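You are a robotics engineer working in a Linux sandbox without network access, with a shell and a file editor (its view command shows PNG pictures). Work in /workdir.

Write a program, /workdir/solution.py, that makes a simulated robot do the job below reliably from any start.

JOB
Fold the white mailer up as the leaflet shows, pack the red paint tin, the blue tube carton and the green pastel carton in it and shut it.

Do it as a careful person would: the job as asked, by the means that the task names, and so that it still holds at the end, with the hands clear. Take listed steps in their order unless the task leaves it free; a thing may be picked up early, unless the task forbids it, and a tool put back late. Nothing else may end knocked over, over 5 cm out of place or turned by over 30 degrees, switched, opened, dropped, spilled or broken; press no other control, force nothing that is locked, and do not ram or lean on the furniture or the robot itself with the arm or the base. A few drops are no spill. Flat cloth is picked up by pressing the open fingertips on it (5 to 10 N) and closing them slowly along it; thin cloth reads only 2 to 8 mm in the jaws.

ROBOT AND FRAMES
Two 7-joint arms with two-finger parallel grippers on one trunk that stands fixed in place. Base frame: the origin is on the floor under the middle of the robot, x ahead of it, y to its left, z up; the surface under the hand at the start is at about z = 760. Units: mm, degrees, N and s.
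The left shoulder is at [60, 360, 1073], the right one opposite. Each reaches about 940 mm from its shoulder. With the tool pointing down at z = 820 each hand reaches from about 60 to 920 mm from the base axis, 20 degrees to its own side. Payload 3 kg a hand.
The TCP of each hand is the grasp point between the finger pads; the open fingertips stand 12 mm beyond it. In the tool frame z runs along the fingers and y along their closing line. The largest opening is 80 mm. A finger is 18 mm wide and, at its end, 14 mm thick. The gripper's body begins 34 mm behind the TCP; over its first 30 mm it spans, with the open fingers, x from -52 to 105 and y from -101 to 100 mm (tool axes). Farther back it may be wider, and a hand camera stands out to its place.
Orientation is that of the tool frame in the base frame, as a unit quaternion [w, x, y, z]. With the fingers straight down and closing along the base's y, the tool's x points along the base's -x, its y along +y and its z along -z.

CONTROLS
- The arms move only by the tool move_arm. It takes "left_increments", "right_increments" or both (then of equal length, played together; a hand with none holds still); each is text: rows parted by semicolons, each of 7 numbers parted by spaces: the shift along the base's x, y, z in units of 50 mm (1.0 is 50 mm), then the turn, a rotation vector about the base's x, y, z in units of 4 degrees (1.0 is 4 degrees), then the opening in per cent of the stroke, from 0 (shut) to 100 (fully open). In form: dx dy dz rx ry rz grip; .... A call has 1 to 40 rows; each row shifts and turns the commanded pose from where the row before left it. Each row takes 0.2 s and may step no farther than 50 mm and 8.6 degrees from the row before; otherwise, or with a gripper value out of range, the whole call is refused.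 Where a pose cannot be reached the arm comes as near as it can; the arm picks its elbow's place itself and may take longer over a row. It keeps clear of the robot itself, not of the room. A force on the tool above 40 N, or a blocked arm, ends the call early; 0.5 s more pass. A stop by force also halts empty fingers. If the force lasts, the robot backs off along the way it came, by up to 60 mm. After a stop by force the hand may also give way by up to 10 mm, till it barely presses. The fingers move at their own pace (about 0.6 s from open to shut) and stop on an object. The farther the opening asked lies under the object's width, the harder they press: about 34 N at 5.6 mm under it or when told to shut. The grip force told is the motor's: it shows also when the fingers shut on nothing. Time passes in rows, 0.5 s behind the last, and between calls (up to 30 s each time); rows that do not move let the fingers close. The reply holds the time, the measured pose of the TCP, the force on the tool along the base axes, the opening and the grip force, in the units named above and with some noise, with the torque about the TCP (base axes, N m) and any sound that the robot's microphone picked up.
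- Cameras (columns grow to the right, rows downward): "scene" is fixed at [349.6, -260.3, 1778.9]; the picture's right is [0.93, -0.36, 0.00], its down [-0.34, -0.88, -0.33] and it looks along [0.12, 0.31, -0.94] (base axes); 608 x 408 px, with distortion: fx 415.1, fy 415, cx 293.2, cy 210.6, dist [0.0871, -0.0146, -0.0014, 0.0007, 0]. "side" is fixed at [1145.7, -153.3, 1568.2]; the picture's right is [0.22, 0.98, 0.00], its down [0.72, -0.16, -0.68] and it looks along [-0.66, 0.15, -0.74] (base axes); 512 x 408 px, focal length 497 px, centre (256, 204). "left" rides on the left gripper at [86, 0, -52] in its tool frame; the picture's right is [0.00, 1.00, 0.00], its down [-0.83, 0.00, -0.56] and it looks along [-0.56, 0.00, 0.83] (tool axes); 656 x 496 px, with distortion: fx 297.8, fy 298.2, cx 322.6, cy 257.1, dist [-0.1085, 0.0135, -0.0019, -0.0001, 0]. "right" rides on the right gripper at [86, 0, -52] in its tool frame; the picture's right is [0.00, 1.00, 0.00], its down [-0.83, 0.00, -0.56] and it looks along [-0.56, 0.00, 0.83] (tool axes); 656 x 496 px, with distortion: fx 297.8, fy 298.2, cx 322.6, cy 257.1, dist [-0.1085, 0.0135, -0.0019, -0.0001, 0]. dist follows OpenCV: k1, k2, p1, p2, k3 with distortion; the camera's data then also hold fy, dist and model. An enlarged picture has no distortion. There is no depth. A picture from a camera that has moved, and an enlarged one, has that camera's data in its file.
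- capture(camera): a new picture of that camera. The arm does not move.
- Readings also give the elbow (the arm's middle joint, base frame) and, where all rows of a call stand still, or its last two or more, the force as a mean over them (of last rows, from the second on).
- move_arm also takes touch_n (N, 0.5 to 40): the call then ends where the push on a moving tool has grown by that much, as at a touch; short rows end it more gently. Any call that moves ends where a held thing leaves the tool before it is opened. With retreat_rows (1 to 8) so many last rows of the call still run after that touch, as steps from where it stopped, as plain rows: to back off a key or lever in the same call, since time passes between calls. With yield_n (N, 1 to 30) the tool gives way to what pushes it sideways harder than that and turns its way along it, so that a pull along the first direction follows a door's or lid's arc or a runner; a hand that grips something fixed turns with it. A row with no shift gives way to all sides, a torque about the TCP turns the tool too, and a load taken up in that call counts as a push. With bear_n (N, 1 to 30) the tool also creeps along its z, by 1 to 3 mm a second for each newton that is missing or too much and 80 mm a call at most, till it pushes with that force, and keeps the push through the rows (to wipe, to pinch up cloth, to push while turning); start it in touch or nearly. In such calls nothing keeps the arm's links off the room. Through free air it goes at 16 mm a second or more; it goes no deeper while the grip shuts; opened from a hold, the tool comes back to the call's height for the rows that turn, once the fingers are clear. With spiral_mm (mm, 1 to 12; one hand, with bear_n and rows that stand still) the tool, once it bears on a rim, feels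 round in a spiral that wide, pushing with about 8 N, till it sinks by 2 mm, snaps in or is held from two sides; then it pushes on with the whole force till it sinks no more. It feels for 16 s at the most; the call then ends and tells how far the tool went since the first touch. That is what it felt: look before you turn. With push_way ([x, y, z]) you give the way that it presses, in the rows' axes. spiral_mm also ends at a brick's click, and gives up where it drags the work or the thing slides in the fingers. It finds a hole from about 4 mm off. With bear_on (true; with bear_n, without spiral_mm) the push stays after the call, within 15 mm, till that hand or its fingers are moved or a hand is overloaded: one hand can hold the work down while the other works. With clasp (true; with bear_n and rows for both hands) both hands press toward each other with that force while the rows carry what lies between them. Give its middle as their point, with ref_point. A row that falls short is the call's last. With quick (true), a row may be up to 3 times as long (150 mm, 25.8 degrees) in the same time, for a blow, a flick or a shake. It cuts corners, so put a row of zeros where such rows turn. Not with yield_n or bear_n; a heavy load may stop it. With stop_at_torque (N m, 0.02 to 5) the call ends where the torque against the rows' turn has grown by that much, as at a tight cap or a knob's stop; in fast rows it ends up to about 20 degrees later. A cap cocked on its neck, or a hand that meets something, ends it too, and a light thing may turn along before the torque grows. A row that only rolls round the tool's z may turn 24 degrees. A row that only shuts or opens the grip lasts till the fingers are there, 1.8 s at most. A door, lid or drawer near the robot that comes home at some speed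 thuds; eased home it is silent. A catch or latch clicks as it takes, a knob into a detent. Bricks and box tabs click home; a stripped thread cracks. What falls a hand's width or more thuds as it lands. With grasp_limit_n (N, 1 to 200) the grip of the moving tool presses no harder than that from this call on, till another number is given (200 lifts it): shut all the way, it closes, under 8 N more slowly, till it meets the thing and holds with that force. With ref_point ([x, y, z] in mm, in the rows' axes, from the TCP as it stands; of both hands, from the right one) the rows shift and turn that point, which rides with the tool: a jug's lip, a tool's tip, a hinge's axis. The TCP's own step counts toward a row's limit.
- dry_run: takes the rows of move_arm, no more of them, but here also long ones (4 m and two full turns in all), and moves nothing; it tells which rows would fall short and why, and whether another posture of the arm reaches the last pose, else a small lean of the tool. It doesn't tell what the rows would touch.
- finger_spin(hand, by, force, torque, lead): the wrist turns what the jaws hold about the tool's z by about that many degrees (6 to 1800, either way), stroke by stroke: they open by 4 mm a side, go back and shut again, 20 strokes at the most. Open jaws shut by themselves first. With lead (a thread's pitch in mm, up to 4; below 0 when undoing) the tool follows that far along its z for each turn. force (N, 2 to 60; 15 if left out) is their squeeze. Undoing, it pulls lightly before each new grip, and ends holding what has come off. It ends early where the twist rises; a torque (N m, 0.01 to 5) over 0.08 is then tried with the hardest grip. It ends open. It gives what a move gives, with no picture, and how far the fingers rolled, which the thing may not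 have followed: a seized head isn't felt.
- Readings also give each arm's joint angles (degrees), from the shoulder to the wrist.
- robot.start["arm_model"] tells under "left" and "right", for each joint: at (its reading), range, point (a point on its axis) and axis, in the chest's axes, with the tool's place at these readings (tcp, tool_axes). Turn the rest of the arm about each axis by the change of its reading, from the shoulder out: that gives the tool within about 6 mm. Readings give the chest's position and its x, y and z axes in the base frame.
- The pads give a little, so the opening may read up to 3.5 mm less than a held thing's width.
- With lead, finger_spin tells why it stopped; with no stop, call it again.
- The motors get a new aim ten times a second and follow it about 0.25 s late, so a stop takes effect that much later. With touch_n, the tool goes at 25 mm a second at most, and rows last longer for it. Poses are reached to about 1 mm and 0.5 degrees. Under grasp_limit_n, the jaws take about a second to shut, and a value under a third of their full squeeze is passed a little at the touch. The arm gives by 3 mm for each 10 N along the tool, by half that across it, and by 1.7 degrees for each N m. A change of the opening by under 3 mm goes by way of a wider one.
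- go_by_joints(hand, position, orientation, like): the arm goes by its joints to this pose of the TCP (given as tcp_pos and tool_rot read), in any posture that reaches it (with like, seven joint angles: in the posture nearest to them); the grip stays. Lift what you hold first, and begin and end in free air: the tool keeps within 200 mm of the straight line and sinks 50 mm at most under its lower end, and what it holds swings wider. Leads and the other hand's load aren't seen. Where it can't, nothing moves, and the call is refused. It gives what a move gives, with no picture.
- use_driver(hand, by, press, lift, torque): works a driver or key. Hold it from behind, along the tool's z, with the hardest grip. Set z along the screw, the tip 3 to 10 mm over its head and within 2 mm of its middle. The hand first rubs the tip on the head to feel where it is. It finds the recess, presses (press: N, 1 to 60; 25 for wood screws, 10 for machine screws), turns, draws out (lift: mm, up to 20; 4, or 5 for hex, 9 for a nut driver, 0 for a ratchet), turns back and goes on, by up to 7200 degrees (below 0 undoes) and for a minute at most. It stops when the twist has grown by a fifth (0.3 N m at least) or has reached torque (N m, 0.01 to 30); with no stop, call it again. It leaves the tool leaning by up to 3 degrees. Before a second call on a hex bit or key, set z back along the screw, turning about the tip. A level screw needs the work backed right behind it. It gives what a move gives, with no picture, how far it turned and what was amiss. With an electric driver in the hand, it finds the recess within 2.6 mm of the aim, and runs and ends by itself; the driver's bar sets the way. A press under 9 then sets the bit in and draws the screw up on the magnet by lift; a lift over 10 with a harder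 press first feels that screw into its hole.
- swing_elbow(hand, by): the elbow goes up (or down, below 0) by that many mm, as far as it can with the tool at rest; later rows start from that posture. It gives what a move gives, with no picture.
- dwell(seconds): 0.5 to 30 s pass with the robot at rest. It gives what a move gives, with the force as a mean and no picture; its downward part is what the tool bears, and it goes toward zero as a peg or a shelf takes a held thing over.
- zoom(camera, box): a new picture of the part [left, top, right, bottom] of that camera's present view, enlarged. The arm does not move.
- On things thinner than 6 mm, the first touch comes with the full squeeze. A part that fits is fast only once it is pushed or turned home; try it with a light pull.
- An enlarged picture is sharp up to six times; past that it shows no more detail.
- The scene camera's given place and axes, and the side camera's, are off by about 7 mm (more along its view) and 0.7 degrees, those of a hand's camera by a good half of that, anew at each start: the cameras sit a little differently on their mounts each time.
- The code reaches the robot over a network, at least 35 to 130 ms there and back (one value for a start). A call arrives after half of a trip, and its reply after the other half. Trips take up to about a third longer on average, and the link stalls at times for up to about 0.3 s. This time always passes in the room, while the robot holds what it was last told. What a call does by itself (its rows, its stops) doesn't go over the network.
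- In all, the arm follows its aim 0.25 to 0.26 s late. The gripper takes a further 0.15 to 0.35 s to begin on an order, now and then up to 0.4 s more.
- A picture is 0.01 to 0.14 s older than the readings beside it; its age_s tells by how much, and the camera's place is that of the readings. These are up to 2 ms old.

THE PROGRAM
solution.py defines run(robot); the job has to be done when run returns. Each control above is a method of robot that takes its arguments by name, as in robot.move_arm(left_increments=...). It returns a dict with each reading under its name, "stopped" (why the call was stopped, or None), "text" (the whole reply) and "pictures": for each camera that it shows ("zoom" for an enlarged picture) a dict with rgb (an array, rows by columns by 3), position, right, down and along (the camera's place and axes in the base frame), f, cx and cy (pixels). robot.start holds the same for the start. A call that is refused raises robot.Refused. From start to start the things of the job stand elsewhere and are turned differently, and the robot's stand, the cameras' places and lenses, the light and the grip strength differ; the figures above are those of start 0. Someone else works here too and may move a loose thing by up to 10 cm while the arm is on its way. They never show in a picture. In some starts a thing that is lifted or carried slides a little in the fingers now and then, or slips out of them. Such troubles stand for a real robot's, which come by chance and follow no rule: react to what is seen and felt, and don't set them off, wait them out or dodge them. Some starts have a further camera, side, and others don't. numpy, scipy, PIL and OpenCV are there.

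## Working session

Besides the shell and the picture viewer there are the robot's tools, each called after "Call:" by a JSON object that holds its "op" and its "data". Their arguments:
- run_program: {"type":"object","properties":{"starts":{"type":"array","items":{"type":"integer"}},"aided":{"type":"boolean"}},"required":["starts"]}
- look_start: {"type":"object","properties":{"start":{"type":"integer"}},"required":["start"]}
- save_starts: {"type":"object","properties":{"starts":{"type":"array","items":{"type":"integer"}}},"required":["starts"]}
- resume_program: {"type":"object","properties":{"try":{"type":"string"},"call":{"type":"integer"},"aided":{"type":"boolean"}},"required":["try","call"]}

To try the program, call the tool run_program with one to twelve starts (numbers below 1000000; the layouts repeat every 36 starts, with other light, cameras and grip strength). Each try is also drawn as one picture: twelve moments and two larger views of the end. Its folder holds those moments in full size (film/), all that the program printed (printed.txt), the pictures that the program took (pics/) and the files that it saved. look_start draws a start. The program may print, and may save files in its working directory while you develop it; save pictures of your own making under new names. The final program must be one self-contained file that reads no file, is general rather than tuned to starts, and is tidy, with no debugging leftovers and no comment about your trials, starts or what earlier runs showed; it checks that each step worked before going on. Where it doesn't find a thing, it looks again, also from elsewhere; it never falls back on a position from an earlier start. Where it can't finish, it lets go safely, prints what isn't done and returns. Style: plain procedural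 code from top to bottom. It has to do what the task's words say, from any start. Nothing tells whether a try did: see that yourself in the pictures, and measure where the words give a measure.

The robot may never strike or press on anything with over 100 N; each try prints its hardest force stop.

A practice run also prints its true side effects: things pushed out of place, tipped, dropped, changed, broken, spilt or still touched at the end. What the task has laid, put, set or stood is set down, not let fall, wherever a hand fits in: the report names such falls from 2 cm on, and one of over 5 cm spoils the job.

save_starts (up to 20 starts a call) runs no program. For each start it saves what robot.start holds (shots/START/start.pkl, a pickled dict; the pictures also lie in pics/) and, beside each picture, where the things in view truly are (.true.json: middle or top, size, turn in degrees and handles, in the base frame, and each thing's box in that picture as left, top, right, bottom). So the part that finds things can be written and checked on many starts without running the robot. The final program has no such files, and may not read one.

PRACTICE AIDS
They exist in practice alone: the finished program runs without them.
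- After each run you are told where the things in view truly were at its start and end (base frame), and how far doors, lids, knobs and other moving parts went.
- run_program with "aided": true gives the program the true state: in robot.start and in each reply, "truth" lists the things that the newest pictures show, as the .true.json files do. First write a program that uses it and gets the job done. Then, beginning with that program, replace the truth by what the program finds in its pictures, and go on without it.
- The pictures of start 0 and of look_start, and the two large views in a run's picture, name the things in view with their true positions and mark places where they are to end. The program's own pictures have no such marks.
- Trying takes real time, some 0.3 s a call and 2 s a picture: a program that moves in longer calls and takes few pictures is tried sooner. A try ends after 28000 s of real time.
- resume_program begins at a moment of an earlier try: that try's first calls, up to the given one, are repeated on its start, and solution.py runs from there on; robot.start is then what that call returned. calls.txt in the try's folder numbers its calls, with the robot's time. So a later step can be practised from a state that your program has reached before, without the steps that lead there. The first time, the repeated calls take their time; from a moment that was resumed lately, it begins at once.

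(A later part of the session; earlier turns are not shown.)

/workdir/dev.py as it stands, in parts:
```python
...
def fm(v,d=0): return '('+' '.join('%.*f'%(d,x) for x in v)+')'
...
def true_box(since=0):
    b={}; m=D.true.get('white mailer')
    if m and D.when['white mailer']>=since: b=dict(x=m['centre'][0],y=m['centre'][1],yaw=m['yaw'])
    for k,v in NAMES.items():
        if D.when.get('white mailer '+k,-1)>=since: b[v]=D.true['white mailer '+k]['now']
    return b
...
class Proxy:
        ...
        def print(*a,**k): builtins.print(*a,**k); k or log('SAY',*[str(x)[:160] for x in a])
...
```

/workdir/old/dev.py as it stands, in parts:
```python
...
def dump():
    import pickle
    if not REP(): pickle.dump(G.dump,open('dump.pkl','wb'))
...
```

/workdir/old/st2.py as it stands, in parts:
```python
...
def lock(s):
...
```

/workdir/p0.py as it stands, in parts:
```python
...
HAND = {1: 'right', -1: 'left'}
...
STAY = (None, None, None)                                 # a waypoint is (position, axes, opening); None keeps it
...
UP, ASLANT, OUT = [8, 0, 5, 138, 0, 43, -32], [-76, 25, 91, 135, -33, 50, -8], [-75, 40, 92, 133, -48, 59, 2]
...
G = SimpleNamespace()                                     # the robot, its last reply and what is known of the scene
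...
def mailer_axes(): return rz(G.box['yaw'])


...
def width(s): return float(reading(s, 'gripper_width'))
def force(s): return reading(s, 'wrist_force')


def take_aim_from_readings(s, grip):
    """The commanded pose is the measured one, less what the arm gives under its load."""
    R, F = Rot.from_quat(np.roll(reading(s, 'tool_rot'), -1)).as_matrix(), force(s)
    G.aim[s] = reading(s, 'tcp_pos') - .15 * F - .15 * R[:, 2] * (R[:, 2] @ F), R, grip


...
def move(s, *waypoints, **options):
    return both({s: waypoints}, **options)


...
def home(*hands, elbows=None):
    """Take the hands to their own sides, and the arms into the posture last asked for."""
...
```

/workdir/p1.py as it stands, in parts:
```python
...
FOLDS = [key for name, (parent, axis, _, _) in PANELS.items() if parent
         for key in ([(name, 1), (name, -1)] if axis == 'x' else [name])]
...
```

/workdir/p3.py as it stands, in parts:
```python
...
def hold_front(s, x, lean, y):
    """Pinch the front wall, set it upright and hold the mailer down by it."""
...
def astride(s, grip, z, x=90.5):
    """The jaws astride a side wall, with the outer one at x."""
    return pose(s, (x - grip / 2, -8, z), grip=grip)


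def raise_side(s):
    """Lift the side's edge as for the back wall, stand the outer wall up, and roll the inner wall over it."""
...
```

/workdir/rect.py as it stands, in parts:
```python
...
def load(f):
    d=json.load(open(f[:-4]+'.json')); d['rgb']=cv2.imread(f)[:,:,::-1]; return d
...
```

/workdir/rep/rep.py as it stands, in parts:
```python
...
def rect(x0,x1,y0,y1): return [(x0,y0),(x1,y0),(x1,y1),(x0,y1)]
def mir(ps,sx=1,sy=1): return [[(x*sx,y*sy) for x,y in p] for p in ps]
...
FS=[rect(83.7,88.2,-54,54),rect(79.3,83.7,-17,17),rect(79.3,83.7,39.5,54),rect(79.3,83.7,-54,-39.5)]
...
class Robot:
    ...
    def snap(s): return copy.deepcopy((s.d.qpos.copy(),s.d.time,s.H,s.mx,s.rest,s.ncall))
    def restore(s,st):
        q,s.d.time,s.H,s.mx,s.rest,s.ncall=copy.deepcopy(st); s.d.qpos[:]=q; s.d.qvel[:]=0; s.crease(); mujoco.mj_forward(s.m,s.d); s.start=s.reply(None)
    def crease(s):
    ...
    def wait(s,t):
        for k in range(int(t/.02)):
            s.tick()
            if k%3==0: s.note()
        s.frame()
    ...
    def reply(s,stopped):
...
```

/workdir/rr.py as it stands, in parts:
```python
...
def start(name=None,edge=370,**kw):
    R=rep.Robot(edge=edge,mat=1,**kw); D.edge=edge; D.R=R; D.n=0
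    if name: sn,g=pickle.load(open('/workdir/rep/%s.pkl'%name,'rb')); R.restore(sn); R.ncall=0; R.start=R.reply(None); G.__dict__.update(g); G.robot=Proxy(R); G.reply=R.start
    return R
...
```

```bash
cd /workdir; cat > lk.py <<'E'
import sys,glob,pickle,numpy as np
from scipy.spatial.transform import Rotation as Rot
def sh(k): k=k.replace('white mailer ',''); return ''.join(w[0] for w in k.split()) if ' ' in k else k
f=lambda v:'('+' '.join('%.0f'%x for x in v).replace('-0','0')+')'
for run in sorted(glob.glob('runs/%s*'%sys.argv[1])):
    D=pickle.load(open(sorted(glob.glob(run+'/**/dump.pkl',recursive=True))[-1],'rb')); print(run[5:])
    last={}
    for i,d in enumerate(D):
        T={sh(t['name']):t for t in d.get('truth',[])}; last.update(T)
        if d['tag']=='lock_side' and D[i-1]['tag']=='lock_side' and (D[i-2]['tag']=='lock_side') <= (len(sys.argv)>2) and D[i-3]['tag']!='lock_side':
            s=d['hands'][0]; h='right' if s==1 else 'left'; c=h[0]; m=last['wm']
            e=d['R'].T@(m['centre']-d['c'])
            print('  ',d['n'],c,' '.join('%s=%.1f'%(k,last[k]['now']) for k in('bw','fw',c+'be',c+'fe',c+'ow',c+'wt',c+'iw')),'F',f(d['R'].T@d[h+'_wrist_force']*(s,1,1)),'w%.1f'%d[h+'_gripper_width'],'e(%.1f %.1f %.1f)'%(e[0]*s,e[1],(m['yaw']-np.degrees(np.arctan2(d['R'][1,0],d['R'][0,0]))+180)%360-180),d.get('heard',''), '->',D[i+1].get('heard',''),D[i+2].get('heard',''))
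E
python3 lk.py 036
```

```text
036_start12
   279 l bw=84.4 fw=89.0 lbe=89.5 lfe=89.5 low=90.0 lwt=70.2 liw=109.9 F (-1 -2 9) w9.0 e(-0.8 0.8 -0.7)  -> click, click 
   313 r bw=84.4 fw=88.6 rbe=89.5 rfe=89.5 row=90.0 rwt=69.9 riw=110.2 F (1 0 8) w8.6 e(-0.2 1.0 0.6)  -> click, click 
036_start13
   314 l bw=85.8 fw=89.0 lbe=89.5 lfe=89.5 low=90.0 lwt=70.5 liw=109.6 F (-2 -2 8) w8.9 e(-1.2 1.4 -0.5)  -> click, click 
   347 r bw=85.7 fw=89.0 rbe=89.8 rfe=89.8 row=90.3 rwt=70.5 riw=109.6 F (3 -1 5) w8.9 e(0.6 2.2 -0.1)  -> click, click 
036_start16
   233 l bw=84.5 fw=89.1 lbe=89.5 lfe=89.5 low=90.0 lwt=70.2 liw=109.9 F (-4 0 5) w8.8 e(-1.3 0.6 0.2)  -> click, click 
   266 r bw=84.4 fw=89.2 rbe=89.5 rfe=89.5 row=90.0 rwt=70.4 riw=109.7 F (2 -3 7) w8.8 e(-0.0 1.8 0.5)  -> click, click 
036_start22
   253 l bw=84.3 fw=88.9 lbe=89.4 lfe=89.5 low=89.6 lwt=76.1 liw=93.7 F (-2 0 4) w14.6 e(0.2 0.9 -0.5)  ->  
   277 l bw=84.8 fw=88.9 lbe=88.0 lfe=90.7 low=81.4 lwt=5.3 liw=118.9 F (-16 1 6) w50.5 e(6.6 -0.0 0.4)  ->  
   302 l bw=83.2 fw=90.7 lbe=85.6 lfe=87.8 low=15.7 lwt=27.1 liw=69.2 F (0 1 6) w24.1 e(0.5 2.4 0.1)  ->  
036_start26
   229 l bw=84.8 fw=89.1 lbe=89.5 lfe=89.5 low=90.0 lwt=70.0 liw=110.1 F (1 -1 6) w8.8 e(0.0 2.7 -0.0)  -> click, click 
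   261 r bw=84.8 fw=89.3 rbe=89.6 rfe=89.6 row=90.0 rwt=71.5 riw=108.7 F (-2 -1 7) w9.1 e(-0.7 1.8 0.9)  -> click, click 
036_start28
   281 l bw=83.7 fw=89.4 lbe=90.0 lfe=90.0 low=90.4 lwt=69.8 liw=104.2 F (0 -3 5) w12.2 e(-0.1 1.9 -0.5)  ->  
   332 l bw=83.2 fw=89.7 lbe=90.5 lfe=87.6 low=66.3 lwt=-27.0 liw=129.2 F (8 2 5) w35.6 e(-1.0 0.1 -0.3)  ->  
036_start3
   294 l bw=85.0 fw=88.8 lbe=89.5 lfe=89.5 low=90.0 lwt=69.7 liw=110.4 F (1 -4 9) w8.9 e(-0.8 1.9 -0.3)  -> click, click 
   327 r bw=85.0 fw=89.0 rbe=89.6 rfe=89.6 row=90.0 rwt=70.1 riw=110.0 F (2 -2 7) w8.9 e(-0.4 -0.6 0.6)  -> click, click 
036_start31
   296 l bw=85.1 fw=88.8 lbe=89.6 lfe=89.6 low=90.1 lwt=70.1 liw=110.0 F (2 -2 10) w9.0 e(-0.6 1.8 -0.4)  -> click, click 
   328 r bw=85.1 fw=88.9 rbe=89.5 rfe=89.5 row=90.0 rwt=69.9 riw=110.2 F (-1 -1 6) w8.9 e(-1.1 1.6 0.1)  -> click, click 
036_start35
   250 l bw=86.1 fw=89.4 lbe=89.5 lfe=89.5 low=90.0 lwt=70.1 liw=109.9 F (0 -1 8) w9.2 e(-0.5 1.5 -0.9)  -> click, click 
   284 r bw=86.1 fw=88.9 rbe=89.5 rfe=89.5 row=90.0 rwt=70.3 riw=109.8 F (-2 -3 7) w9.1 e(-0.1 1.8 0.2)  -> click, click 
036_start8
```

```bash
cd /workdir; cat > bk.py <<'E'
import sys,glob,pickle,numpy as np
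from scipy.spatial.transform import Rotation as Rot
def sh(k): k=k.replace('white mailer ',''); return ''.join(w[0] for w in k.split()) if ' ' in k else k
f=lambda v:'('+' '.join('%.0f'%x for x in v).replace('-0','0')+')'
for run in sorted(glob.glob('runs/%s*'%sys.argv[1])):
    D=pickle.load(open(sorted(glob.glob(run+'/**/dump.pkl',recursive=True))[-1],'rb')); print(run[5:],end=' ')
    last={}; idx=[i for i,d in enumerate(D) if d['tag']=='back_wall']
    if not idx: print(); continue
    for i,d in enumerate(D):
        T={sh(t['name']):t for t in d.get('truth',[])}; last.update(T)
        if idx[-1]-6<=i<=idx[-1] and d['tag']=='back_wall' and d['hands']==[1] and np.linalg.norm(d['right_wrist_force'])>2:
            s=1;h='right'; m=last['wm']; q=d[h+'_tool_rot']; R=Rot.from_quat([*q[1:],q[0]]).as_matrix()
            e=d['R'].T@(m['centre']-d['c'])
            print('| t%.0f'%d['t'],' '.join('%s=%s'%(k,'%.0f'%T[k]['now'] if k in T else '-') for k in('bw','lid','rbe','lbe','fw')),f(d['R'].T@(d[h+'_tcp_pos']+12*R[:,2]-d['c'])),'F',f(d['R'].T@d[h+'_wrist_force']),'e(%.0f %.0f %.0f)'%(e[0],e[1],(m['yaw']-np.degrees(np.arctan2(d['R'][1,0],d['R'][0,0]))+180)%360-180),end=' ')
        if i==idx[-1]+8: print('set %.1f'%last['bw']['now'])
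E
python3 bk.py 036
```

```text
036_start12 | t293 bw=4 lid=5 rbe=- lbe=0 fw=79 (-11 271 18) F (2 6 1) e(2 -4 -1) | t304 bw=138 lid=1 rbe=-5 lbe=-5 fw=79 (7 22 34) F (1 1 6) e(2 -4 -2) | t312 bw=146 lid=1 rbe=-22 lbe=-22 fw=79 (6 18 28) F (0 0 12) e(2 -4 -2) set 85.0
036_start13 | t353 bw=4 lid=5 rbe=- lbe=0 fw=79 (-12 272 18) F (2 7 1) e(-1 -3 -0) | t364 bw=138 lid=1 rbe=-6 lbe=-6 fw=78 (7 24 34) F (1 0 6) e(-1 -3 -0) | t372 bw=146 lid=1 rbe=-23 lbe=-23 fw=78 (7 20 28) F (1 1 11) e(-1 -3 -0) set 85.3
036_start16 | t222 bw=4 lid=5 rbe=- lbe=1 fw=79 (-12 271 18) F (3 6 0) e(2 -3 -0) | t232 bw=138 lid=1 rbe=-6 lbe=-6 fw=78 (6 22 34) F (2 0 7) e(2 -5 -1) | t241 bw=146 lid=1 rbe=-24 lbe=-24 fw=78 (6 18 28) F (0 1 12) e(2 -5 -1) set 85.5
036_start22 | t252 bw=- lid=5 rbe=- lbe=-0 fw=- (-12 271 18) F (2 5 -1) e(-2 -3 -0) | t263 bw=137 lid=1 rbe=-4 lbe=-4 fw=79 (6 23 34) F (0 0 5) e(-2 -4 -1) | t272 bw=144 lid=1 rbe=-18 lbe=-18 fw=79 (6 20 28) F (0 0 10) e(-2 -4 -1) set 84.1
036_start26 | t216 bw=4 lid=5 rbe=- lbe=0 fw=78 (-12 271 18) F (1 7 1) e(-1 -3 -1) | t226 bw=138 lid=3 rbe=-5 lbe=-5 fw=78 (6 22 34) F (-1 -1 7) e(-1 -4 -1) | t235 bw=146 lid=3 rbe=-21 lbe=-21 fw=78 (6 18 29) F (0 1 10) e(-1 -4 -1) set 85.1
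036_start28 | t307 bw=4 lid=5 rbe=- lbe=1 fw=79 (-12 271 18) F (2 5 0) e(1 -3 -1) | t319 bw=136 lid=2 rbe=-3 lbe=-3 fw=79 (8 23 35) F (0 0 4) e(2 -5 -1) | t328 bw=143 lid=2 rbe=-14 lbe=-14 fw=79 (8 20 30) F (0 0 10) e(2 -5 -1) set 83.3
036_start3 | t324 bw=- lid=5 rbe=- lbe=1 fw=- (-11 273 18) F (2 6 0) e(-1 -2 -1) | t335 bw=138 lid=3 rbe=-4 lbe=-4 fw=78 (6 22 36) F (1 0 6) e(-1 -3 -1) | t343 bw=145 lid=3 rbe=-20 lbe=-20 fw=78 (6 18 30) F (0 0 12) e(-1 -3 -1) set 84.9
036_start31 | t326 bw=- lid=5 rbe=- lbe=0 fw=- (-12 271 18) F (3 6 -1) e(1 -4 -1) | t337 bw=136 lid=6 rbe=-3 lbe=-3 fw=79 (7 25 34) F (-1 -1 4) e(1 -4 -1) | t346 bw=144 lid=6 rbe=-18 lbe=-18 fw=79 (7 21 28) F (0 2 10) e(1 -4 -1) set 84.6
036_start35 | t243 bw=4 lid=5 rbe=- lbe=0 fw=78 (-12 272 18) F (2 5 0) e(1 -1 -1) | t254 bw=140 lid=3 rbe=-6 lbe=-6 fw=78 (6 21 35) F (-2 -1 11) e(1 -2 -1) | t263 bw=148 lid=3 rbe=-28 lbe=-28 fw=78 (6 17 28) F (1 1 12) e(1 -2 -1) set 87.2
036_start8 | t232 bw=4 lid=5 rbe=- lbe=1 fw=73 (-12 270 18) F (0 4 0) e(-1 -5 -1) | t243 bw=137 lid=4 rbe=-4 lbe=-4 fw=73 (8 23 33) F (-1 -1 6) e(-1 -5 -2) | t252 bw=144 lid=4 rbe=-18 lbe=-18 fw=73 (7 20 28) F (2 1 11) e(-1 -5 -2) set 84.5
```

```bash
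cd /workdir; cat > lk2.py <<'E'
import sys,glob,pickle,numpy as np
def sh(k): k=k.replace('white mailer ',''); return ''.join(w[0] for w in k.split()) if ' ' in k else k
f=lambda v:'('+' '.join('%.0f'%x for x in v).replace('-0','0')+')'
for run in sorted(glob.glob('runs/%s*'%sys.argv[1])):
    D=pickle.load(open(sorted(glob.glob(run+'/**/dump.pkl',recursive=True))[-1],'rb'))
    last={};L=[]
    for d in D:
        last.update({sh(t['name']):t for t in d.get('truth',[])}); L.append(dict(last))
    for i,d in enumerate(D):
        if d['tag']=='lock_side' and D[i-1]['tag']=='raise_side':
            s=d['hands'][0]; h='right' if s==1 else 'left'; c=h[0]
            print(run[9:],c,'grip%.0f'%D[i+1][h+'_finger_force'],' | '.join(' '.join('%.1f'%L[j][k]['now'] for k in('bw',c+'wt',c+'iw'))+' F%.0f'%D[j][h+'_wrist_force'][2] for j in(i-1,i,i+1)),'w%.1f'%D[i+1][h+'_gripper_width'])
E
python3 lk2.py 036; python3 lk2.py 035
```

```text
start12 l grip42 83.0 84.5 38.1 F2 | 83.7 89.2 51.9 F2 | 84.4 70.2 109.9 F9 w9.0
start12 r grip43 84.4 93.4 26.9 F2 | 84.4 95.2 45.2 F5 | 84.4 69.9 110.2 F8 w8.6
start13 l grip41 83.2 86.8 34.0 F3 | 85.4 96.3 43.3 F1 | 85.8 70.5 109.6 F8 w8.9
start13 r grip42 85.7 98.4 21.0 F2 | 85.7 98.7 38.2 F3 | 85.7 70.5 109.6 F5 w8.9
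start16 l grip34 83.8 89.8 33.8 F2 | 84.1 90.8 53.2 F1 | 84.5 70.2 109.9 F5 w8.8
start16 r grip34 84.4 93.7 26.9 F2 | 84.4 94.7 44.5 F2 | 84.4 70.4 109.7 F7 w8.8
start22 l grip16 82.6 79.3 41.0 F3 | 83.2 84.6 53.7 F3 | 84.3 76.1 93.7 F4 w14.6
start26 l grip31 83.0 84.3 36.8 F1 | 83.9 90.4 48.7 F1 | 84.8 70.0 110.1 F6 w8.8
start26 r grip31 84.8 95.0 26.4 F2 | 84.8 95.9 44.5 F2 | 84.8 71.5 108.7 F7 w9.1
start28 l grip20 82.5 78.0 43.9 F1 | 83.0 82.4 57.5 F2 | 83.7 69.8 104.2 F5 w12.2
start3 l grip35 82.8 84.5 37.9 F3 | 84.0 91.8 49.0 F1 | 85.0 69.7 110.4 F9 w8.9
start3 r grip35 85.0 95.5 24.4 F3 | 85.0 97.5 42.1 F1 | 85.0 70.1 110.0 F8 w8.9
start31 l grip32 82.9 86.1 35.7 F1 | 84.7 93.2 47.8 F2 | 85.1 70.1 110.0 F10 w9.0
start31 r grip33 85.1 96.7 25.4 F3 | 85.1 97.7 44.6 F2 | 85.1 69.9 110.2 F6 w8.9
start35 l grip39 84.9 94.3 26.8 F2 | 86.1 99.0 39.6 F2 | 86.1 70.1 109.9 F8 w9.2
start35 r grip39 86.1 97.9 22.9 F3 | 86.1 98.5 43.1 F1 | 86.1 70.3 109.8 F7 w9.1
start22 l grip20 81.0 62.8 60.0 F1 | 81.7 66.4 73.7 F2 | 81.9 66.9 113.0 F2 w9.2
start28 l grip24 80.9 62.1 62.1 F2 | 81.3 68.1 73.6 F1 | 81.9 68.0 112.0 F0 w8.9
start3 l grip35 81.0 62.8 62.5 F2 | 81.3 73.0 69.8 F1 | 81.8 67.9 112.1 F1 w8.9
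start6 l grip35 81.1 62.8 61.7 F1 | 81.6 73.5 69.4 F2 | 82.1 68.2 111.8 F4 w8.9
start6 r grip34 83.1 87.6 33.6 F3 | 83.1 88.9 53.2 F1 | 83.1 69.6 110.5 F5 w9.0
```

```bash
cd /workdir; cat rr.py; cat c1.py; cat wr; wc rep/*.py; cat rep/rep.py
```

```text
"""stages on the replica"""
import sys,pickle,os; sys.path.insert(0,'/workdir/rep')
import rep
for _f in ['p0.py','p1.py','p2.py','p3.py','dev.py']: exec(compile(open('/workdir/'+_f).read(),_f,'exec'))
D.err=(0,0,0)
def calibrate(views): return True
def table_edge(views): return D.edge
def view_from(x, y, apart, spin, height=340):
    both({s: [(V(x, y - s * apart, TABLE + height), rz(s * spin) @ DOWN, 80), STAY, STAY] for s in HAND}); return []
def start(name=None,edge=370,**kw):
    R=rep.Robot(edge=edge,mat=1,**kw); D.edge=edge; D.R=R; D.n=0
    if name: sn,g=pickle.load(open('/workdir/rep/%s.pkl'%name,'rb')); R.restore(sn); R.ncall=0; R.start=R.reply(None); G.__dict__.update(g); G.robot=Proxy(R); G.reply=R.start
    return R
def snap(name): pickle.dump((D.R.snap(),{k:v for k,v in G.__dict__.items() if k not in('robot','reply')}),open('/workdir/rep/%s.pkl'%name,'wb'))
def keep(): pickle.dump((D.R.film,place(G.box),mailer_axes()),open('v/film.pkl','wb'))
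exec(open('rr.py').read())
LAY=pickle.load(open('lay.pkl','rb'))
import glob,json
def first(k):
    for f in glob.glob('/workdir/shots/%d/**/*.true.json'%k,recursive=True):
        d=json.load(open(f)); d=d if isinstance(d,list) else d.get('things',d.get('truth'))
        for t in d:
            if t['name']=='white mailer': return t['centre'][:2],t['yaw']
def clear_room(): pass
class Done(Exception): pass
_bt=bring_to
def bring_to(x,y,yaw):
    if yaw==-90: raise Done
    _bt(x,y,yaw)
_bw=back_wall
def back_wall():
    snap("pre_bw"); D.verbose=os.environ.get("VB"); _bw(); D.verbose=False
_look2=look
def look(*u):
    _look2(*u); log('  at',fm([G.box['x']-G.edge,G.box['y'],wrap(G.box['yaw'])]))
for k in map(int,sys.argv[1:]):
    c,yaw=first(k); log('== layout',k); G.__dict__.clear()
    R=start(edge=LAY[k]['edge'],c=c,yaw=yaw,items=((560,480,30),(560,-430,0),(560,-520,0)),mu_t=float(os.environ.get('MU',.36)))
    try: run(R)
    except Done: snap('bw%d'%k)
#!/bin/bash
python3 - "$1" <<'F'
import sys,re
seen={}
for l in open(sys.argv[1]):
    if l[0]!='#':
        if not l.startswith('STATE') or len(sys.argv)>2: print(l.rstrip()[:170])
        else: last=l
        continue
    w=l.split()
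    if 'STOP' in l: print(' '.join(w[:6]))
    for x in w:
        m=re.match(r'([wlr]:\w*>[\w:-]+):(\d+)$',x)
        if m:
            k,v=m[1],int(m[2])
            if 'near' in k and v<28 or 'j6' in k and v<12 or re.search('pad|fin|palm',k) and v<30: continue
            seen[w[1]+' '+k]=max(v,seen.get(w[1]+' '+k,0))
print(last.rstrip()); print('; '.join('%s:%d'%kv for kv in seen.items()))
F
   36   139  2460 rep/arm.py
  254  1120 18516 rep/rep.py
  290  1259 20976 total
"""Home-made stand-in for the robot + mailer (dev only), built from measured geometry."""
import mujoco, numpy as np, cv2, pickle, copy
from scipy.spatial.transform import Rotation as Rot
from scipy.spatial import ConvexHull
from arm import Arm, gap
def rect(x0,x1,y0,y1): return [(x0,y0),(x1,y0),(x1,y1),(x0,y1)]
def mir(ps,sx=1,sy=1): return [[(x*sx,y*sy) for x,y in p] for p in ps]
EAR=[[(85,59),(100,57.5),(130.5,57.3),(134.3,61),(134.3,94.5),(109.5,109),(85,110.5)]]
WING=[[(77,115.5),(85,116.5),(102,126),(115,141),(127,160),(127,193),(77,210.5)]]
TUCK=[[(-72.8,217.5),(72.8,217.5),(72.8,248.5),(69.9,259.5),(61.8,267.6),(50.8,270.5),(-50.8,270.5),(-61.8,267.6),(-69.9,259.5),(-72.8,248.5)]]
FS=[rect(83.7,88.2,-54,54),rect(79.3,83.7,-17,17),rect(79.3,83.7,39.5,54),rect(79.3,83.7,-54,-39.5)]
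# name: parent, pivot, axis, crease length, polys
P={'floor':(None,(0,0),None,0,[rect(-79.3,79.3,-54,54)]+FS+mir(FS,-1)),
 'front wall':('floor',(0,-54),(-1,0,0),170,[rect(-85,-10,-112.5,-54),rect(10,85,-112.5,-54),rect(-10,10,-103,-54)]),
 'back wall':('floor',(0,54),(1,0,0),170,[rect(-85,85,54,113)]),
 'lid':('back wall',(0,113),(1,0,0),155,[rect(-77,77,113,217.5)]),
 'tuck flap':('lid',(0,217.5),(1,0,0),146,TUCK)}
for s,n in((1,'right'),(-1,'left')):
    ax=(0,-s,0)
    P[n+' front ear']=('front wall',(85*s,-84),ax,53,mir(EAR,s,-1))
    P[n+' back ear']=('back wall',(85*s,84),ax,53,mir(EAR,s))
    P[n+' lid wing']=('lid',(77*s,163),ax,95,mir(WING,s))
    P[n+' outer wall']=('floor',(88.2*s,0),ax,108,mir([rect(88.2,147.3,-55.3,55.3)],s))
    P[n+' wall top']=(n+' outer wall',(147.3*s,0),ax,102,mir([rect(147.3,154.2,-51,51)],s))
    P[n+' inner wall']=(n+' wall top',(154.2*s,0),ax,96,mir([rect(154.2,210.3,-48,48)],s))
ITEMS={'red paint tin':((110,44,18),.09,'.8 .1 .1 1'),'blue tube carton':((82,42,17),.04,'.1 .2 .8 1'),'green pastel carton':((52,40,17),.025,'.1 .6 .2 1')}
def f(v): return ' '.join('%.6f'%x for x in np.ravel(v))
def build(mu_f=.48,mu_c=.45,mu_t=.3,rev=-120,edge=471,mat=0):
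    meshes=[]
    def mesh(v):
        meshes.append('<mesh name="m%d" vertex="%s"/>'%(len(meshes),f(np.array(v)/1e3))); return 'm%d'%(len(meshes)-1)
    def box(name,lo,hi,extra=''):
        lo,hi=np.minimum(lo,hi),np.maximum(lo,hi)
        return '<geom name="%s" type="box" pos="%s" size="%s" %s/>'%(name,f((lo+hi)/2e3),f((hi-lo)/2e3),extra)
    CARD='density="170" friction="%f .005 .0001" rgba=".95 .95 .9 1"'%mu_c
    def panel(n):
        par,pv,ax,ln,polys=P[n]; o=np.array(pv,float)
        if par is None: s='<body name="floor" pos="0 0 .7615"><joint type="free" armature="1e-4"/>'
        else: s='<body name="%s" pos="%s 0"><joint name="%s" axis="%s" range="%f 180" armature="3e-5" damping=".003" frictionloss="%f" stiffness="1" solreflimit=".004 1" solimplimit=".99 .999 .001"/>'%(n,f((o-P[par][1])/1e3),n,f(ax),rev,ln*5e-5)
        for i,p in enumerate(polys):
            p=np.array(p,float)-o
            if len(p)==4: s+=box('%s#%d'%(n,i),[*p.min(0),-1.5],[*p.max(0),1.5],CARD)
            else: s+='<geom name="%s#%d" type="mesh" mesh="%s" %s/>'%(n,i,mesh([(*q,z) for q in p for z in(-1.5,1.5)]),CARD)
        if 'inner' in n:
            sg=np.sign(pv[0])
            for k in(1,-1):
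                s+='<body name="%s tab%d"><joint name="%s tab%d" type="slide" axis="%d 0 0" range="-.003 0" stiffness="1500" springref=".0005" damping="3" armature=".01"/>'%(n,k,n,k,sg)
                s+=box('%s tab%d#0'%(n,k),[52*sg,18.5*k,-1.4],[58.8*sg,38*k,1.4],CARD)+'</body>'
        return s+''.join(panel(c) for c in P if P[c][0]==n)+'</body>'
    def hand(h):
        e='priority="2" friction="%f .005 .0001" rgba="%s" mass="%f"'
        s='<body name="%s" gravcomp="1"><freejoint/><inertial pos="0 0 0" mass="2" diaginertia=".01 .01 .01"/>'%h
        s+=box(h+':body',[-20,-100,-110],[20,100,-34],e%(.5,'.7 .75 .8 1',0))+box(h+':block',[-52,-17,-80],[-20,17,-44],e%(.5,'.2 .2 .2 1',0))
        s+=box(h+':cam',[80,-13,-80],[112,13,-48],e%(.5,'.2 .2 .2 1',0))
        s+='<geom name="%s:bar" type="capsule" fromto=".02 0 -.094 .095 0 -.072" size=".007" %s/>'%(h,e%(.5,'.2 .2 .2 1',0))
        s+='<geom name="%s:wrist" type="mesh" mesh="%s" %s/>'%(h,mesh([(46*np.cos(a),46*np.sin(a),z) for a in np.arange(12)*np.pi/6 for z in(-105,-285)]),e%(.5,'.7 .75 .8 1',0))
        for k,nm in((1,'P'),(-1,'N')):
            s+='<body name="%s%s" gravcomp="1"><joint name="%s%s" type="slide" axis="0 %d 0" range="0 .04" solreflimit=".004 1" solimplimit=".99 .999 .001" damping="60" armature=".3"/><inertial pos="0 0 0" mass=".02" diaginertia="1e-5 1e-5 1e-5"/>'%(h,nm,h,nm,k)
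            s+=box('%s:pad%s'%(h,nm),[-9,.3*k,-5],[9,14.5*k,12],e%(mu_f,'.35 .3 .3 1',0))+box('%s:padf%s'%(h,nm),[-8,0,-5],[8,3*k,11],e%(.9,'.35 .3 .3 1',0))
            s+='<geom name="%s:fin%s" type="mesh" mesh="%s" %s/>'%(h,nm,mesh([(x*w,y*k,z) for x in(1,-1) for w,y,z in((9,.5,-5),(9,14.5,-5),(10,26,-21),(10.5,26,-34),(10.5,2,-34))]),e%(.5,'.45 .45 .45 1',0))
            s+='</body>'
        return s+'</body>'
    body=panel('floor')+hand('left')+hand('right')
    for n,(sz,m,c) in ITEMS.items():
        body+='<body name="%s"><freejoint/><geom name="%s#0" type="box" size="%s" mass="%f" friction=".4 .005 .0001" rgba="%s"/></body>'%(n,n,f(np.array(sz)/2e3),m,c)
    tb=box('table',[edge,-700,730],[edge+800,700,760],'priority="1" friction="%f .005 .0001" rgba=".8 .7 .5 1"'%mu_t)
    if mat: tb+=box('mat',[edge+288,-450,750],[edge+700,450,762],'priority="1" friction="%f .005 .0001" rgba=".3 .5 .3 1"'%mu_t)
    eq=''.join('<joint joint1="%sP" joint2="%sN" solref=".004 1"/>'%(h,h) for h in('left','right'))
    act=''.join('<position joint="%s%s" kp="12000" forcerange="-34 34"/>'%(h,k) for h in('left','right') for k in 'PN')
    ex=''.join('<exclude body1="%sP" body2="%sN"/>'%(h,h) for h in('left','right'))
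    return mujoco.MjModel.from_xml_string('''<mujoco><option timestep=".002" integrator="implicitfast" cone="elliptic" impratio="10" noslip_iterations="3" iterations="40" tolerance="1e-7"/>
    <default><geom solref=".004 1" solimp=".99 .999 .0005"/></default><asset>%s</asset><worldbody>
    %s%s</worldbody><contact>%s</contact><equality>%s</equality><actuator>%s</actuator></mujoco>'''%(''.join(meshes),tb,body,ex,eq,act))
def short(n): return ''.join(w[0] for w in n.split()) if ' ' in n else n
class Refused(Exception): pass
HN=('left','right')
class Robot:
    Refused=Refused
    def __init__(s,c=(560,0),yaw=-90,items=((560,380,0),(560,-330,0),(560,-420,0)),**kw):
        s.m=m=build(**kw); s.d=d=mujoco.MjData(m)
        s.J=[n for n in P if n!='floor']; s.jid=np.array([m.joint(n).id for n in s.J]); s.qa=m.jnt_qposadr[s.jid]
        s.ln=np.array([P[n][3] for n in s.J],float); s.mx=np.zeros(len(s.J)); s.rest=np.zeros(len(s.J))
        def put(b,p,q):
            a=m.jnt_qposadr[m.body(b).jntadr[0]]; d.qpos[a:a+7]=[*(np.array(p)/1e3),*q]
        yq=lambda a:[np.cos(np.radians(a)/2),0,0,np.sin(np.radians(a)/2)]
        put('floor',(*c,761.5+2*kw.get('mat',0)),yq(yaw))
        for n,it in zip(ITEMS,items): put(n,(it[0],it[1],760+ITEMS[n][0][2]/2),yq(it[2]))
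        s.H={}; s.path={h:[] for h in HN}; s.A={h:Arm(h) for h in HN}
        for i,(h,p) in enumerate((('left',(537,256,1081)),('right',(551,-193,1064)))):
            put(h,p,(0,0,1,0)); b=m.body(h)
            for k in 'PN': d.qpos[m.joint(h+k).qposadr]=.04
            s.H[h]=dict(b=b.id,qa=m.jnt_qposadr[b.jntadr[0]],va=b.dofadr[0],p=np.array(p)/1e3,q=np.array([0,0,1.,0]),ap=np.array(p)/1e3,aq=np.array([0,0,1.,0]),g=100.,ag=100.,F=np.zeros(3),T=np.zeros(3),bear=None,i=i,lim=34.)
        s.gn=[m.geom(i).name for i in range(m.ngeom)]
        s.film=[]; s.touch={}; s.ncall=0; s.crease(); mujoco.mj_forward(m,d); s.start=s.reply(None)
    def snap(s): return copy.deepcopy((s.d.qpos.copy(),s.d.time,s.H,s.mx,s.rest,s.ncall))
    def restore(s,st):
        q,s.d.time,s.H,s.mx,s.rest,s.ncall=copy.deepcopy(st); s.d.qpos[:]=q; s.d.qvel[:]=0; s.crease(); mujoco.mj_forward(s.m,s.d); s.start=s.reply(None)
    def crease(s):
        q=np.degrees(s.d.qpos[s.qa]); mx=np.maximum(s.mx,q); old=s.rest.copy()
        R=lambda a:np.sign(a)*np.interp(np.abs(a),[0,14,22,50,96,114,128,139,144,180],[0,0,4.5,21,53,65,74,81,85,110])
        mx=np.maximum(mx,-q); s.mx=mx; a=np.maximum(mx,14); el=a-R(a); k=np.interp(a,[14,35,90,180],[1.38,1.35,.85,.8])/el*s.ln
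        g=np.sign(q)*(np.abs(q)>.9*np.minimum(mx,180)); s.rest+=g*np.maximum(g*(R(q)-s.rest),0)*.006
        s.rest=np.clip(s.rest,q-el*1.15,q+el*.9)
        for sd in('left','right'):
            i=[s.J.index(sd+n) for n in(' outer wall',' wall top',' inner wall')]
            if s.mx[i[0]]>900: s.rest[i]=old[i]+np.clip(90-old[i],-.1,.1); k[i]=100
            elif abs(q[i[0]]-90)<6 and q[i[1]]>72 and abs(q[i].sum()-270)<3: s.mx[i]=999; k[i]=100; s.rest[i]=q[i]; s.heard='click, click'
        s.m.jnt_stiffness[s.jid]=k*1e-3*57.3; s.m.qpos_spring[s.qa]=np.radians(s.rest)
    def tick(s):
        """20 ms"""
        m,d=s.m,s.d; s.crease(); e=np.zeros(3); qi=np.zeros(4); qe=np.zeros(4); Hs=list(s.H.values())
        for H in Hs:
            if H['bear']:
                n,w=H['bear']; w=d.xmat[H['b']].reshape(3,3)[:,2] if w is None else w
                H['p']=H['p']+w*(12 if -H['F']@w<.15 else np.clip(1.5*(n+H['F']@w),-10,8))*1e-3*.02
            H['ag']+=np.clip(H['g']-H['ag'],-3.3,3.3) 
            d.ctrl[2*H['i']:2*H['i']+2]=H['ag']*.0004-(.004 if H['ag']<.5 else 0)
            m.actuator_forcerange[2*H['i']:2*H['i']+2]=(-H['lim'],34)
        for k in range(5):
            for H in Hs:
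                H['ap']+=(H['p']-H['ap'])*.033; mujoco.mju_subQuat(e,H['q'],H['aq']); mujoco.mju_quatIntegrate(H['aq'],e,.033)
                a,v=H['qa'],H['va']; R=d.xmat[H['b']].reshape(3,3); z=R[:,2]; dp=H['ap']-d.qpos[a:a+3]
                Fs=6700*dp-3400*z*(z@dp); mujoco.mju_subQuat(e,H['aq'],d.qpos[a+3:a+7])
                d.qfrc_applied[v:v+3]=Fs-150*d.qvel[v:v+3]; d.qfrc_applied[v+3:v+6]=33.8*e-.8*d.qvel[v+3:v+6]
                H['F']=H['F']*.9+.1*d.qfrc_constraint[v:v+3]; H['T']=H['T']*.9+.1*(R@d.qfrc_constraint[v+3:v+6])
            mujoco.mj_step(m,d,2)
    def contacts(s):
        o={}; fo=np.zeros(6)
        for i in range(s.d.ncon):
            c=s.d.contact[i]; a,b=s.gn[c.geom1],s.gn[c.geom2]
            if ':' not in a: a,b=b,a
            if ':' not in a: continue
            mujoco.mj_contactForce(s.m,s.d,i,fo); k=a[0]+a[a.index(':'):]+'>'+short(b.split('#')[0]); o[k]=o.get(k,0)+fo[0]
        return o
    def note(s):
        for k,v in s.contacts().items(): s.touch[k]=max(s.touch.get(k,0),v)
    def frame(s):
        s.film.append((s.ncall,s.d.time,s.d.qpos.copy()))
        for h,H in s.H.items():
            A=s.A[h]; A.q=H.get('j',A.at); e=A.ik(s.d.xpos[H['b']]*1e3,s.d.xmat[H['b']].reshape(3,3)); H['j']=A.q.copy(); s.path[h].append((len(s.film),s.ncall,s.d.xpos[H['b']]*1e3,s.d.xmat[H['b']].reshape(3,3).copy()))
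            def warn(k,v): s.touch[k]=max(s.touch.get(k,0),v)
            if e>1: warn(h[0]+':miss>x',e)
            m=np.minimum(A.q-A.rng[:,0],A.rng[:,1]-A.q); m[3]=min(A.q[3]-21,174-A.q[3])
            if m.min()<12: warn(h[0]+':lim>j%d'%(m.argmin()+1),12-m.min())
            if A.q[5]<12: warn(h[0]+':low>j6',12-A.q[5])
        d,n=gap(s.A['left'],s.A['right'])
        if d<45: s.touch['w:near>'+n]=max(s.touch.get('w:near>'+n,0),45-d)
    def wait(s,t):
        for k in range(int(t/.02)):
            s.tick()
            if k%3==0: s.note()
        s.frame()
    def go_by_joints(s,hand,position,orientation,like):
        s.ncall+=1; H=s.H[hand]; H['bear']=None; p0=H['p'].copy(); q0=H['q'].copy(); e=np.zeros(3); mujoco.mju_subQuat(e,np.array(orientation,float),q0)
        for t in np.linspace(0,1,100):
            H['p']=p0+(np.array(position)/1e3-p0)*t; q=q0.copy(); mujoco.mju_quatIntegrate(q,e,t); H['q']=q; s.tick(); s.note()
        for k in range(20): s.tick()
        H['j']=np.array(like,float); s.wait(.1); return s.reply(None)
    def dwell(s,seconds): s.ncall+=1; s.wait(seconds); return s.reply(None)
    def move_arm(s,left_increments=None,right_increments=None,touch_n=None,bear_n=None,push_way=None,bear_on=False,grasp_limit_n=None,quick=False):
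        s.ncall+=1
        rows={h:np.array([[float(x) for x in r.split()] for r in t.split(';')]) for h,t in zip(HN,(left_increments,right_increments)) if t}
        n=len(next(iter(rows.values()))); stopped=None
        for h,r in rows.items():
            if n>40 or len(r)!=n or np.linalg.norm(r[:,:3],axis=1).max()>1.001 or np.linalg.norm(r[:,3:6],axis=1).max()>(6 if np.abs(r[:,3:5]).max()<1e-3 else 2.151): raise Refused('rows')
            H=s.H[h]; H['bear']=(bear_n,None if push_way is None else np.array(push_way)/np.linalg.norm(push_way)) if bear_n else None
            if grasp_limit_n: H['lim']=min(34,grasp_limit_n)
        F0={h:s.H[h]['F'].copy() for h in rows}
        for i in range(n):
            k=10
            if touch_n: k=max(10,int(max(np.linalg.norm(r[i,:3]) for r in rows.values())*100))
            if all(np.abs(r[i,:6]).max()==0 for r in rows.values()): k=max(k,int(max(abs(r[i,6]-s.H[h]['ag']) for h,r in rows.items())/3.3)+(10 if any(r[i,6]!=s.H[h]['g'] for h,r in rows.items()) else 0))
            for j in range(k):
                for h,r in rows.items():
                    H=s.H[h]; H['p']=H['p']+r[i,:3]*.05/k; H['g']=r[i,6]
                    q=np.zeros(4); rv=np.radians(r[i,3:6]*4/k); a=np.linalg.norm(rv)
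                    if a>0: mujoco.mju_axisAngle2Quat(q,rv/a,a); o=np.zeros(4); mujoco.mju_mulQuat(o,q,H['q']); H['q']=o
                s.tick()
                if j%3==0: s.note()
                for h in rows:
                    if np.linalg.norm(s.H[h]['F'])>40: stopped='force'
                    elif touch_n and np.linalg.norm(s.H[h]['F']-F0[h])>touch_n: stopped='touch'
                if stopped: break
            s.frame()
            if stopped:
                for h in rows:
                    H=s.H[h]; a=H['qa']; H['p']=s.d.qpos[a:a+3].copy(); H['q']=s.d.qpos[a+3:a+7].copy(); H['bear']=None
                break
        s.wait(.5)
        if not bear_on:
            for h in rows: s.H[h]['bear']=None
        return s.reply(stopped)
    def reply(s,stopped):
        m,d=s.m,s.d; r=dict(stopped=stopped,text='',t=d.time,pictures={}); T=[]
        for h,H in s.H.items():
            a=H['qa']; r[h+'_tcp_pos']=list(d.qpos[a:a+3]*1e3); r[h+'_tool_rot']=list(d.qpos[a+3:a+7]); r[h+'_wrist_force']=list(H['F']); r[h+'_torque']=list(H['T']); r[h+'_joint angles']=list(H.get('j',s.A[h].at))
            r[h+'_gripper_width']=float(sum(d.qpos[m.joint(h+k).qposadr[0]] for k in 'PN')*1e3); r[h+'_finger_force']=float(abs(d.actuator_force[2*H['i']]))
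        for b,n in [('floor','white mailer')]+[(n,n) for n in ITEMS]:
            R=d.body(b).xmat.reshape(3,3); T.append(dict(name=n,centre=list(d.body(b).xpos*1e3),yaw=np.degrees(np.arctan2(R[1,0],R[0,0])),tilt=np.degrees(np.arccos(min(1,R[2,2])))))
        for n,q in zip(s.J,np.degrees(d.qpos[s.qa])): T.append(dict(name='white mailer '+n,now=q))
        r['truth']=T
        if s.__dict__.get('heard'): r['heard']=s.heard; s.heard=None
        return r
    # ---- drawing
    def faces(s):
        if hasattr(s,'FC'): return s.FC
        m=s.m; s.FC=[]
            t=m.geom_type[g]; z=m.geom_size[g]
            if t==0: continue
            if t==7: k=m.geom_dataid[g]; v=m.mesh_vert[m.mesh_vertadr[k]:][:m.mesh_vertnum[k]].astype(float)
            else:
                if t==3: z=np.array([z[0],z[0],z[1]])
                v=np.array([(a,b,c) for a in(-1,1) for b in(-1,1) for c in(-1,1)])*z
            hull=ConvexHull(v); fs=[]
            for e in hull.equations:
                if any(np.abs(e[:3]-x[0]).max()<2e-3 and abs(e[3]-x[2])<1e-5 for x in fs): continue
                q=v[np.abs(v@e[:3]+e[3])<2e-5]; c=q.mean(0); u=q[0]-c; w=np.cross(e[:3],u); fs.append((e[:3],q[np.argsort(np.arctan2((q-c)@w,(q-c)@u))],e[3]))
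            s.FC.append((g,fs))
        return s.FC
    def draw(s,qpos,az,el,centre,scale=1.,size=(400,330),hide=()):
        """az=0 looks along base +x (as the robot does); centre in base mm; scale px/mm"""
        m=s.m; d=s.__dict__.setdefault('d2',mujoco.MjData(m)); d.qpos[:]=qpos; mujoco.mj_kinematics(m,d)
        a,e=np.radians(az),np.radians(el); fw=np.array([np.cos(a)*np.cos(e),np.sin(a)*np.cos(e),-np.sin(e)]); rt=np.array([np.sin(a),-np.cos(a),0]); C=np.stack([rt,np.cross(fw,rt),fw])
        w,h=size; im=np.full((h,w,3),(190,170,150),np.uint8); Z=np.full((h,w),1e9,np.float32); li=np.array([.35,.5,.8])
        pass
        for g,fs in s.faces():
            if any(x in s.gn[g] for x in hide): continue
            R=d.geom_xmat[g].reshape(3,3); p=d.geom_xpos[g]; col=m.geom_rgba[g,2::-1]*255
            if s.gn[g].startswith('left:'): col=col*(1,.9,.7)
            for n,q,_ in fs:
                nw=R@n; nc=C@nw
                if nc[2]>-1e-3: continue
                u=((q@R.T+p)*1e3-centre)@C.T*scale+(w/2,h/2,0)
                x0,y0=np.maximum(np.floor(u[:,:2].min(0)).astype(int)-1,0); x1,y1=np.minimum(np.ceil(u[:,:2].max(0)).astype(int)+2,(w,h))
                if x1<=x0 or y1<=y0: continue
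                mk=np.zeros((y1-y0,x1-x0),np.uint8); pts=np.round((u[:,:2]-(x0,y0))*16).astype(np.int32)
                cv2.fillConvexPoly(mk,pts,1,8,4); cv2.polylines(mk,[pts],True,2,1,8,4)
                z=np.clip(u[0,2]-(nc[0]*(np.arange(x0,x1)-u[0,0])[None]+nc[1]*(np.arange(y0,y1)-u[0,1])[:,None])/nc[2],u[:,2].min(),u[:,2].max())-(mk==2)*.5
                ok=(mk>0)&(z<Z[y0:y1,x0:x1]); Z[y0:y1,x0:x1][ok]=z[ok]; c=col*(.72+.28*(nw@li))
                im[y0:y1,x0:x1][ok]=c; im[y0:y1,x0:x1][ok&(mk==2)]=c*.5
        return im
    def sheet(s,frames,views,centre,cols=4,out='/workdir/v/o.png',**kw):
        ims=[]
        for n,t,q in frames:
            for v in views:
                im=s.draw(q,*v,np.array(centre,float),**kw); cv2.putText(im,'#%d %.1f'%(n,t),(3,14),0,.5,(0,0,160),1); im[:,-1]=0; im[-1]=0; ims.append(im)
        ims+=[ims[0]*0]*(-len(ims)%cols)
        cv2.imwrite(out,np.vstack([np.hstack(ims[i:i+cols]) for i in range(0,len(ims),cols)]))
if __name__=='__main__':
    import time
    r=Robot(); t=time.time(); r.dwell(2); print(time.time()-t,r.m.body_subtreemass[1],r.d.ncon)
    r.move_arm(left_increments=';'.join(['0 -.4 -.6 0 0 0 50']*8)); print(r.reply(None)['left_tcp_pos'],time.time()-t)
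    r.sheet(r.film[-1:],[(0,35),(90,0),(0,89.9)],(600,0,850),cols=3,scale=.8); print(time.time()-t)
```

```bash
cd /workdir; python3 - <<'E'
import glob,pickle,numpy as np
for run in sorted(glob.glob('runs/03[456]*')):
    fs=sorted(glob.glob(run+'/**/dump.pkl',recursive=True))
    if not fs: continue
    D=pickle.load(open(fs[-1],'rb'))
    o=[]
    for h in('left','right'):
        for tag in('press','pick','carry'):
            v=[d[h+'_finger_force'] for d in D if d['tag']==tag and d[h+'_finger_force']>8]
            if v: o.append('%s%s %.0f'%(h[0],tag[:2],np.median(v)))
    print(run[5:],*o,end=' | ')
E
```

```text
034_start1 lpr 36 lpi 36 lca 36 rpr 36 rpi 36 | 034_start28 lpr 20 lpi 24 lca 24 rpr 24 rpi 24 | 034_start3 | 034_start6 lpr 31 lpi 35 lca 35 rpr 35 rpi 35 | 035_start13 lpi 41 rpi 41 | 035_start16 lpr 26 rpi 34 | 035_start22 lpr 18 lpi 20 lca 20 rpr 20 rpi 20 | 035_start28 lpr 21 lpi 24 lca 24 rpr 24 rpi 24 | 035_start3 lpr 31 lca 35 rpr 35 rpi 35 | 035_start6 lpr 35 lpi 35 lca 35 rpr 35 rpi 35 | 036_start12 lpr 42 lpi 42 lca 42 rpr 42 rpi 42 | 036_start13 lpr 41 lpi 41 lca 41 rpr 41 rpi 41 | 036_start16 lpr 34 lpi 34 lca 34 rpr 34 rpi 34 | 036_start22 lpr 18 lpi 20 lca 20 rpr 20 rpi 20 | 036_start26 lpr 31 lpi 31 lca 31 rpr 31 rpi 31 | 036_start28 lpr 21 lpi 24 lca 24 rpr 24 rpi 24 | 036_start3 lpr 35 lpi 35 lca 35 rpr 35 rpi 35 | 036_start31 lpr 33 lpi 33 lca 33 rpr 33 rpi 33 | 036_start35 lpr 39 lpi 39 lca 39 rpr 39 rpi 39 | 036_start8 lpr 22 lpi 30 lca 30 rpr 30 rpi 30 | 
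```

```bash
cd /workdir; ls -t rep/*.pkl | head -30 | tr '\n' ' '; cat chk.py; cat c2.py | head -30
```

```text
rep/fw470.pkl rep/bw26.pkl rep/pre_bw.pkl rep/bw28.pkl rep/bw3.pkl rep/bw31.pkl rep/bw12.pkl rep/bw15.pkl rep/bw13.pkl rep/A370_13.pkl rep/A370_12.pkl rep/A370_11.pkl rep/A370_10.pkl rep/A370_9.pkl rep/A370_8.pkl rep/A370_7.pkl rep/A370_6.pkl rep/A370_5.pkl rep/A370_4.pkl rep/A370_3.pkl rep/A370_2.pkl rep/A370_1.pkl rep/P365.pkl rep/L365.pkl rep/path466.pkl rep/path316.pkl rep/path365.pkl rep/path315.pkl rep/L315.pkl rep/S315.pkl exec(open('rr.py').read())
a=[float(x) for x in sys.argv[1:]]
_achieve=achieve
def achieve(what,*r,**k):
    D.k=D.__dict__.get('k',0)+1; log('==',D.k,what); snap('A%d_%d'%(a[0],D.k)); _achieve(what,*r,**k)
R=start(edge=a[0],c=a[1:3],yaw=a[3],items=((560,300,30),(560,-330,0),(560,-520,0))); run(R); keep()
exec(open('rr.py').read())
import mujoco
R=start(edge=470,c=(469,1),yaw=-92,items=((560,480,30),(560,-430,0),(560,-520,0)),mu_t=.36)
G.__dict__.update(robot=Proxy(R),reply=R.start,aim={},clicks=0,line=0,elbows=OUT,edge=470,box=dict(dict.fromkeys(FOLDS,0),name='mailer',x=469,y=1,yaw=-92))
for s in HAND: take_aim_from_readings(s,80)
home(1,-1); front_wall(); home(1,-1); G.box.update({k:v for k,v in true_box().items() if k in('x','y','yaw')}); snap('fw470')
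```

```bash
cd /workdir; cat > c4.py <<'E'
# lock variants on the replica with rigid tabs and weak grip
import sys,os
src=open('rep/rep.py').read()
src=src.replace('stiffness="1500" springref=".0005" damping="3"','stiffness="150000" springref=".00005" damping="30"').replace('58.8*sg','%s*sg'%os.environ.get('TAB','59.9'))
src=src.replace("[rect(-79.3,79.3,-54,54)]+FS+mir(FS,-1)","[rect(-88.2,88.2,-54,54)]").replace("min(34,grasp_limit_n)","min(s.gmax,grasp_limit_n)").replace("elif abs(q[i[0]]-90)<6","elif 0 and abs(q[i[0]]-90)<6")
sys.path.insert(0,'/workdir/rep'); import types; rep=types.ModuleType('rep'); sys.modules['rep']=rep; exec(src,rep.__dict__)
exec(open('rr.py').read())
import mujoco
def fresh(gmax,bw=87,err=(0,0,0),mu=.45):
    R=start(edge=370,c=(590,80),yaw=-90,items=((560,520,30),(560,-430,0),(560,-520,0)),mu_t=.36,mu_c=mu); R.gmax=gmax
    for h in R.H.values(): h['lim']=gmax
    for n,a,mx in [('front wall',79,136),('back wall',bw,146)]+[(w+e,90.5,155) for w in('left','right') for e in(' front ear',' back ear')]:
        i=R.J.index(n); R.d.qpos[R.qa[i]]=np.radians(a); R.mx[i]=mx; R.rest[i]=a
    R.crease(); mujoco.mj_forward(R.m,R.d); R.wait(.5); R.start=R.reply(None); G.__dict__.clear()
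    G.__dict__.update(robot=Proxy(R),reply=R.start,aim={},clicks=0,line=80,elbows=OUT,edge=370,locked={1:0,-1:0},box=dict(dict.fromkeys(FOLDS,0),name='mailer',x=590+err[0],y=80+err[1],yaw=-90+err[2]))
    for s in HAND: take_aim_from_readings(s,80)
    return R
def st(tag=''):
    b=true_box(); print(tag,'bw%.0f fw%.0f o%.0f t%.0f i%.0f w%.1f'%(b['back'],b['front'],b['outer',-1],b['top',-1],b['inner',-1],width(-1)),'F'+fm(mailer_axes().T@force(-1)*(-1,1,1)),end=' | ',flush=True)
log=lambda *a:None
if __name__=='__main__':
    R=fresh(34); home(1,-1); hold_front(1,50,28,-55); raise_side(-1); st(); move(-1,astride(-1,36,30),STAY,step=6); st(); snap('lock')
    for g in (34,24,20,16,12):
        R=fresh(g); sn,gg=pickle.load(open('rep/lock.pkl','rb')); R.restore(sn); G.__dict__.update(gg); G.reply=R.start
        for h in R.H.values(): h['lim']=g
        s=-1; move(s, astride(s, 24, 27), STAY, astride(s, 16, 27), STAY, astride(s, 0, 27, 85.2), STAY, STAY, step=6, grasp_limit_n=200); st('\ng%d'%g)
E
time python3 c4.py
```

```text
WARNING: Nan, Inf or huge value in QACC at DOF 0. The simulation is unstable. Time = 0.0140.

Traceback (most recent call last):
  File "/workdir/c4.py", line 22, in <module>
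    R=fresh(34); home(1,-1); hold_front(1,50,28,-55); raise_side(-1); st(); move(-1,astride(-1,36,30),STAY,step=6); st(); snap('lock')
                             ~~~~~~~~~~^^^^^^^^^^^^^
  File "p3.py", line 140, in hold_front
    move(s, at(140, 30, 105, -70), at(85, 30, 50), at(38, 30), at(38, 0), STAY, at(38, 0, y=-54.5))
    ~~~~^^^^^^^^^^^^^^^^^^^^^^^^^^^^^^^^^^^^^^^^^^^^^^^^^^^^^^^^^^^^^^^^^^^^^^^^^^^^^^^^^^^^^^^^^^^
  File "p0.py", line 139, in move
    return both({s: waypoints}, **options)
  File "p0.py", line 134, in both
    raise Mishap(stopped)
Mishap: force

real	0m12.848s
user	0m12.907s
sys	0m0.068s
```

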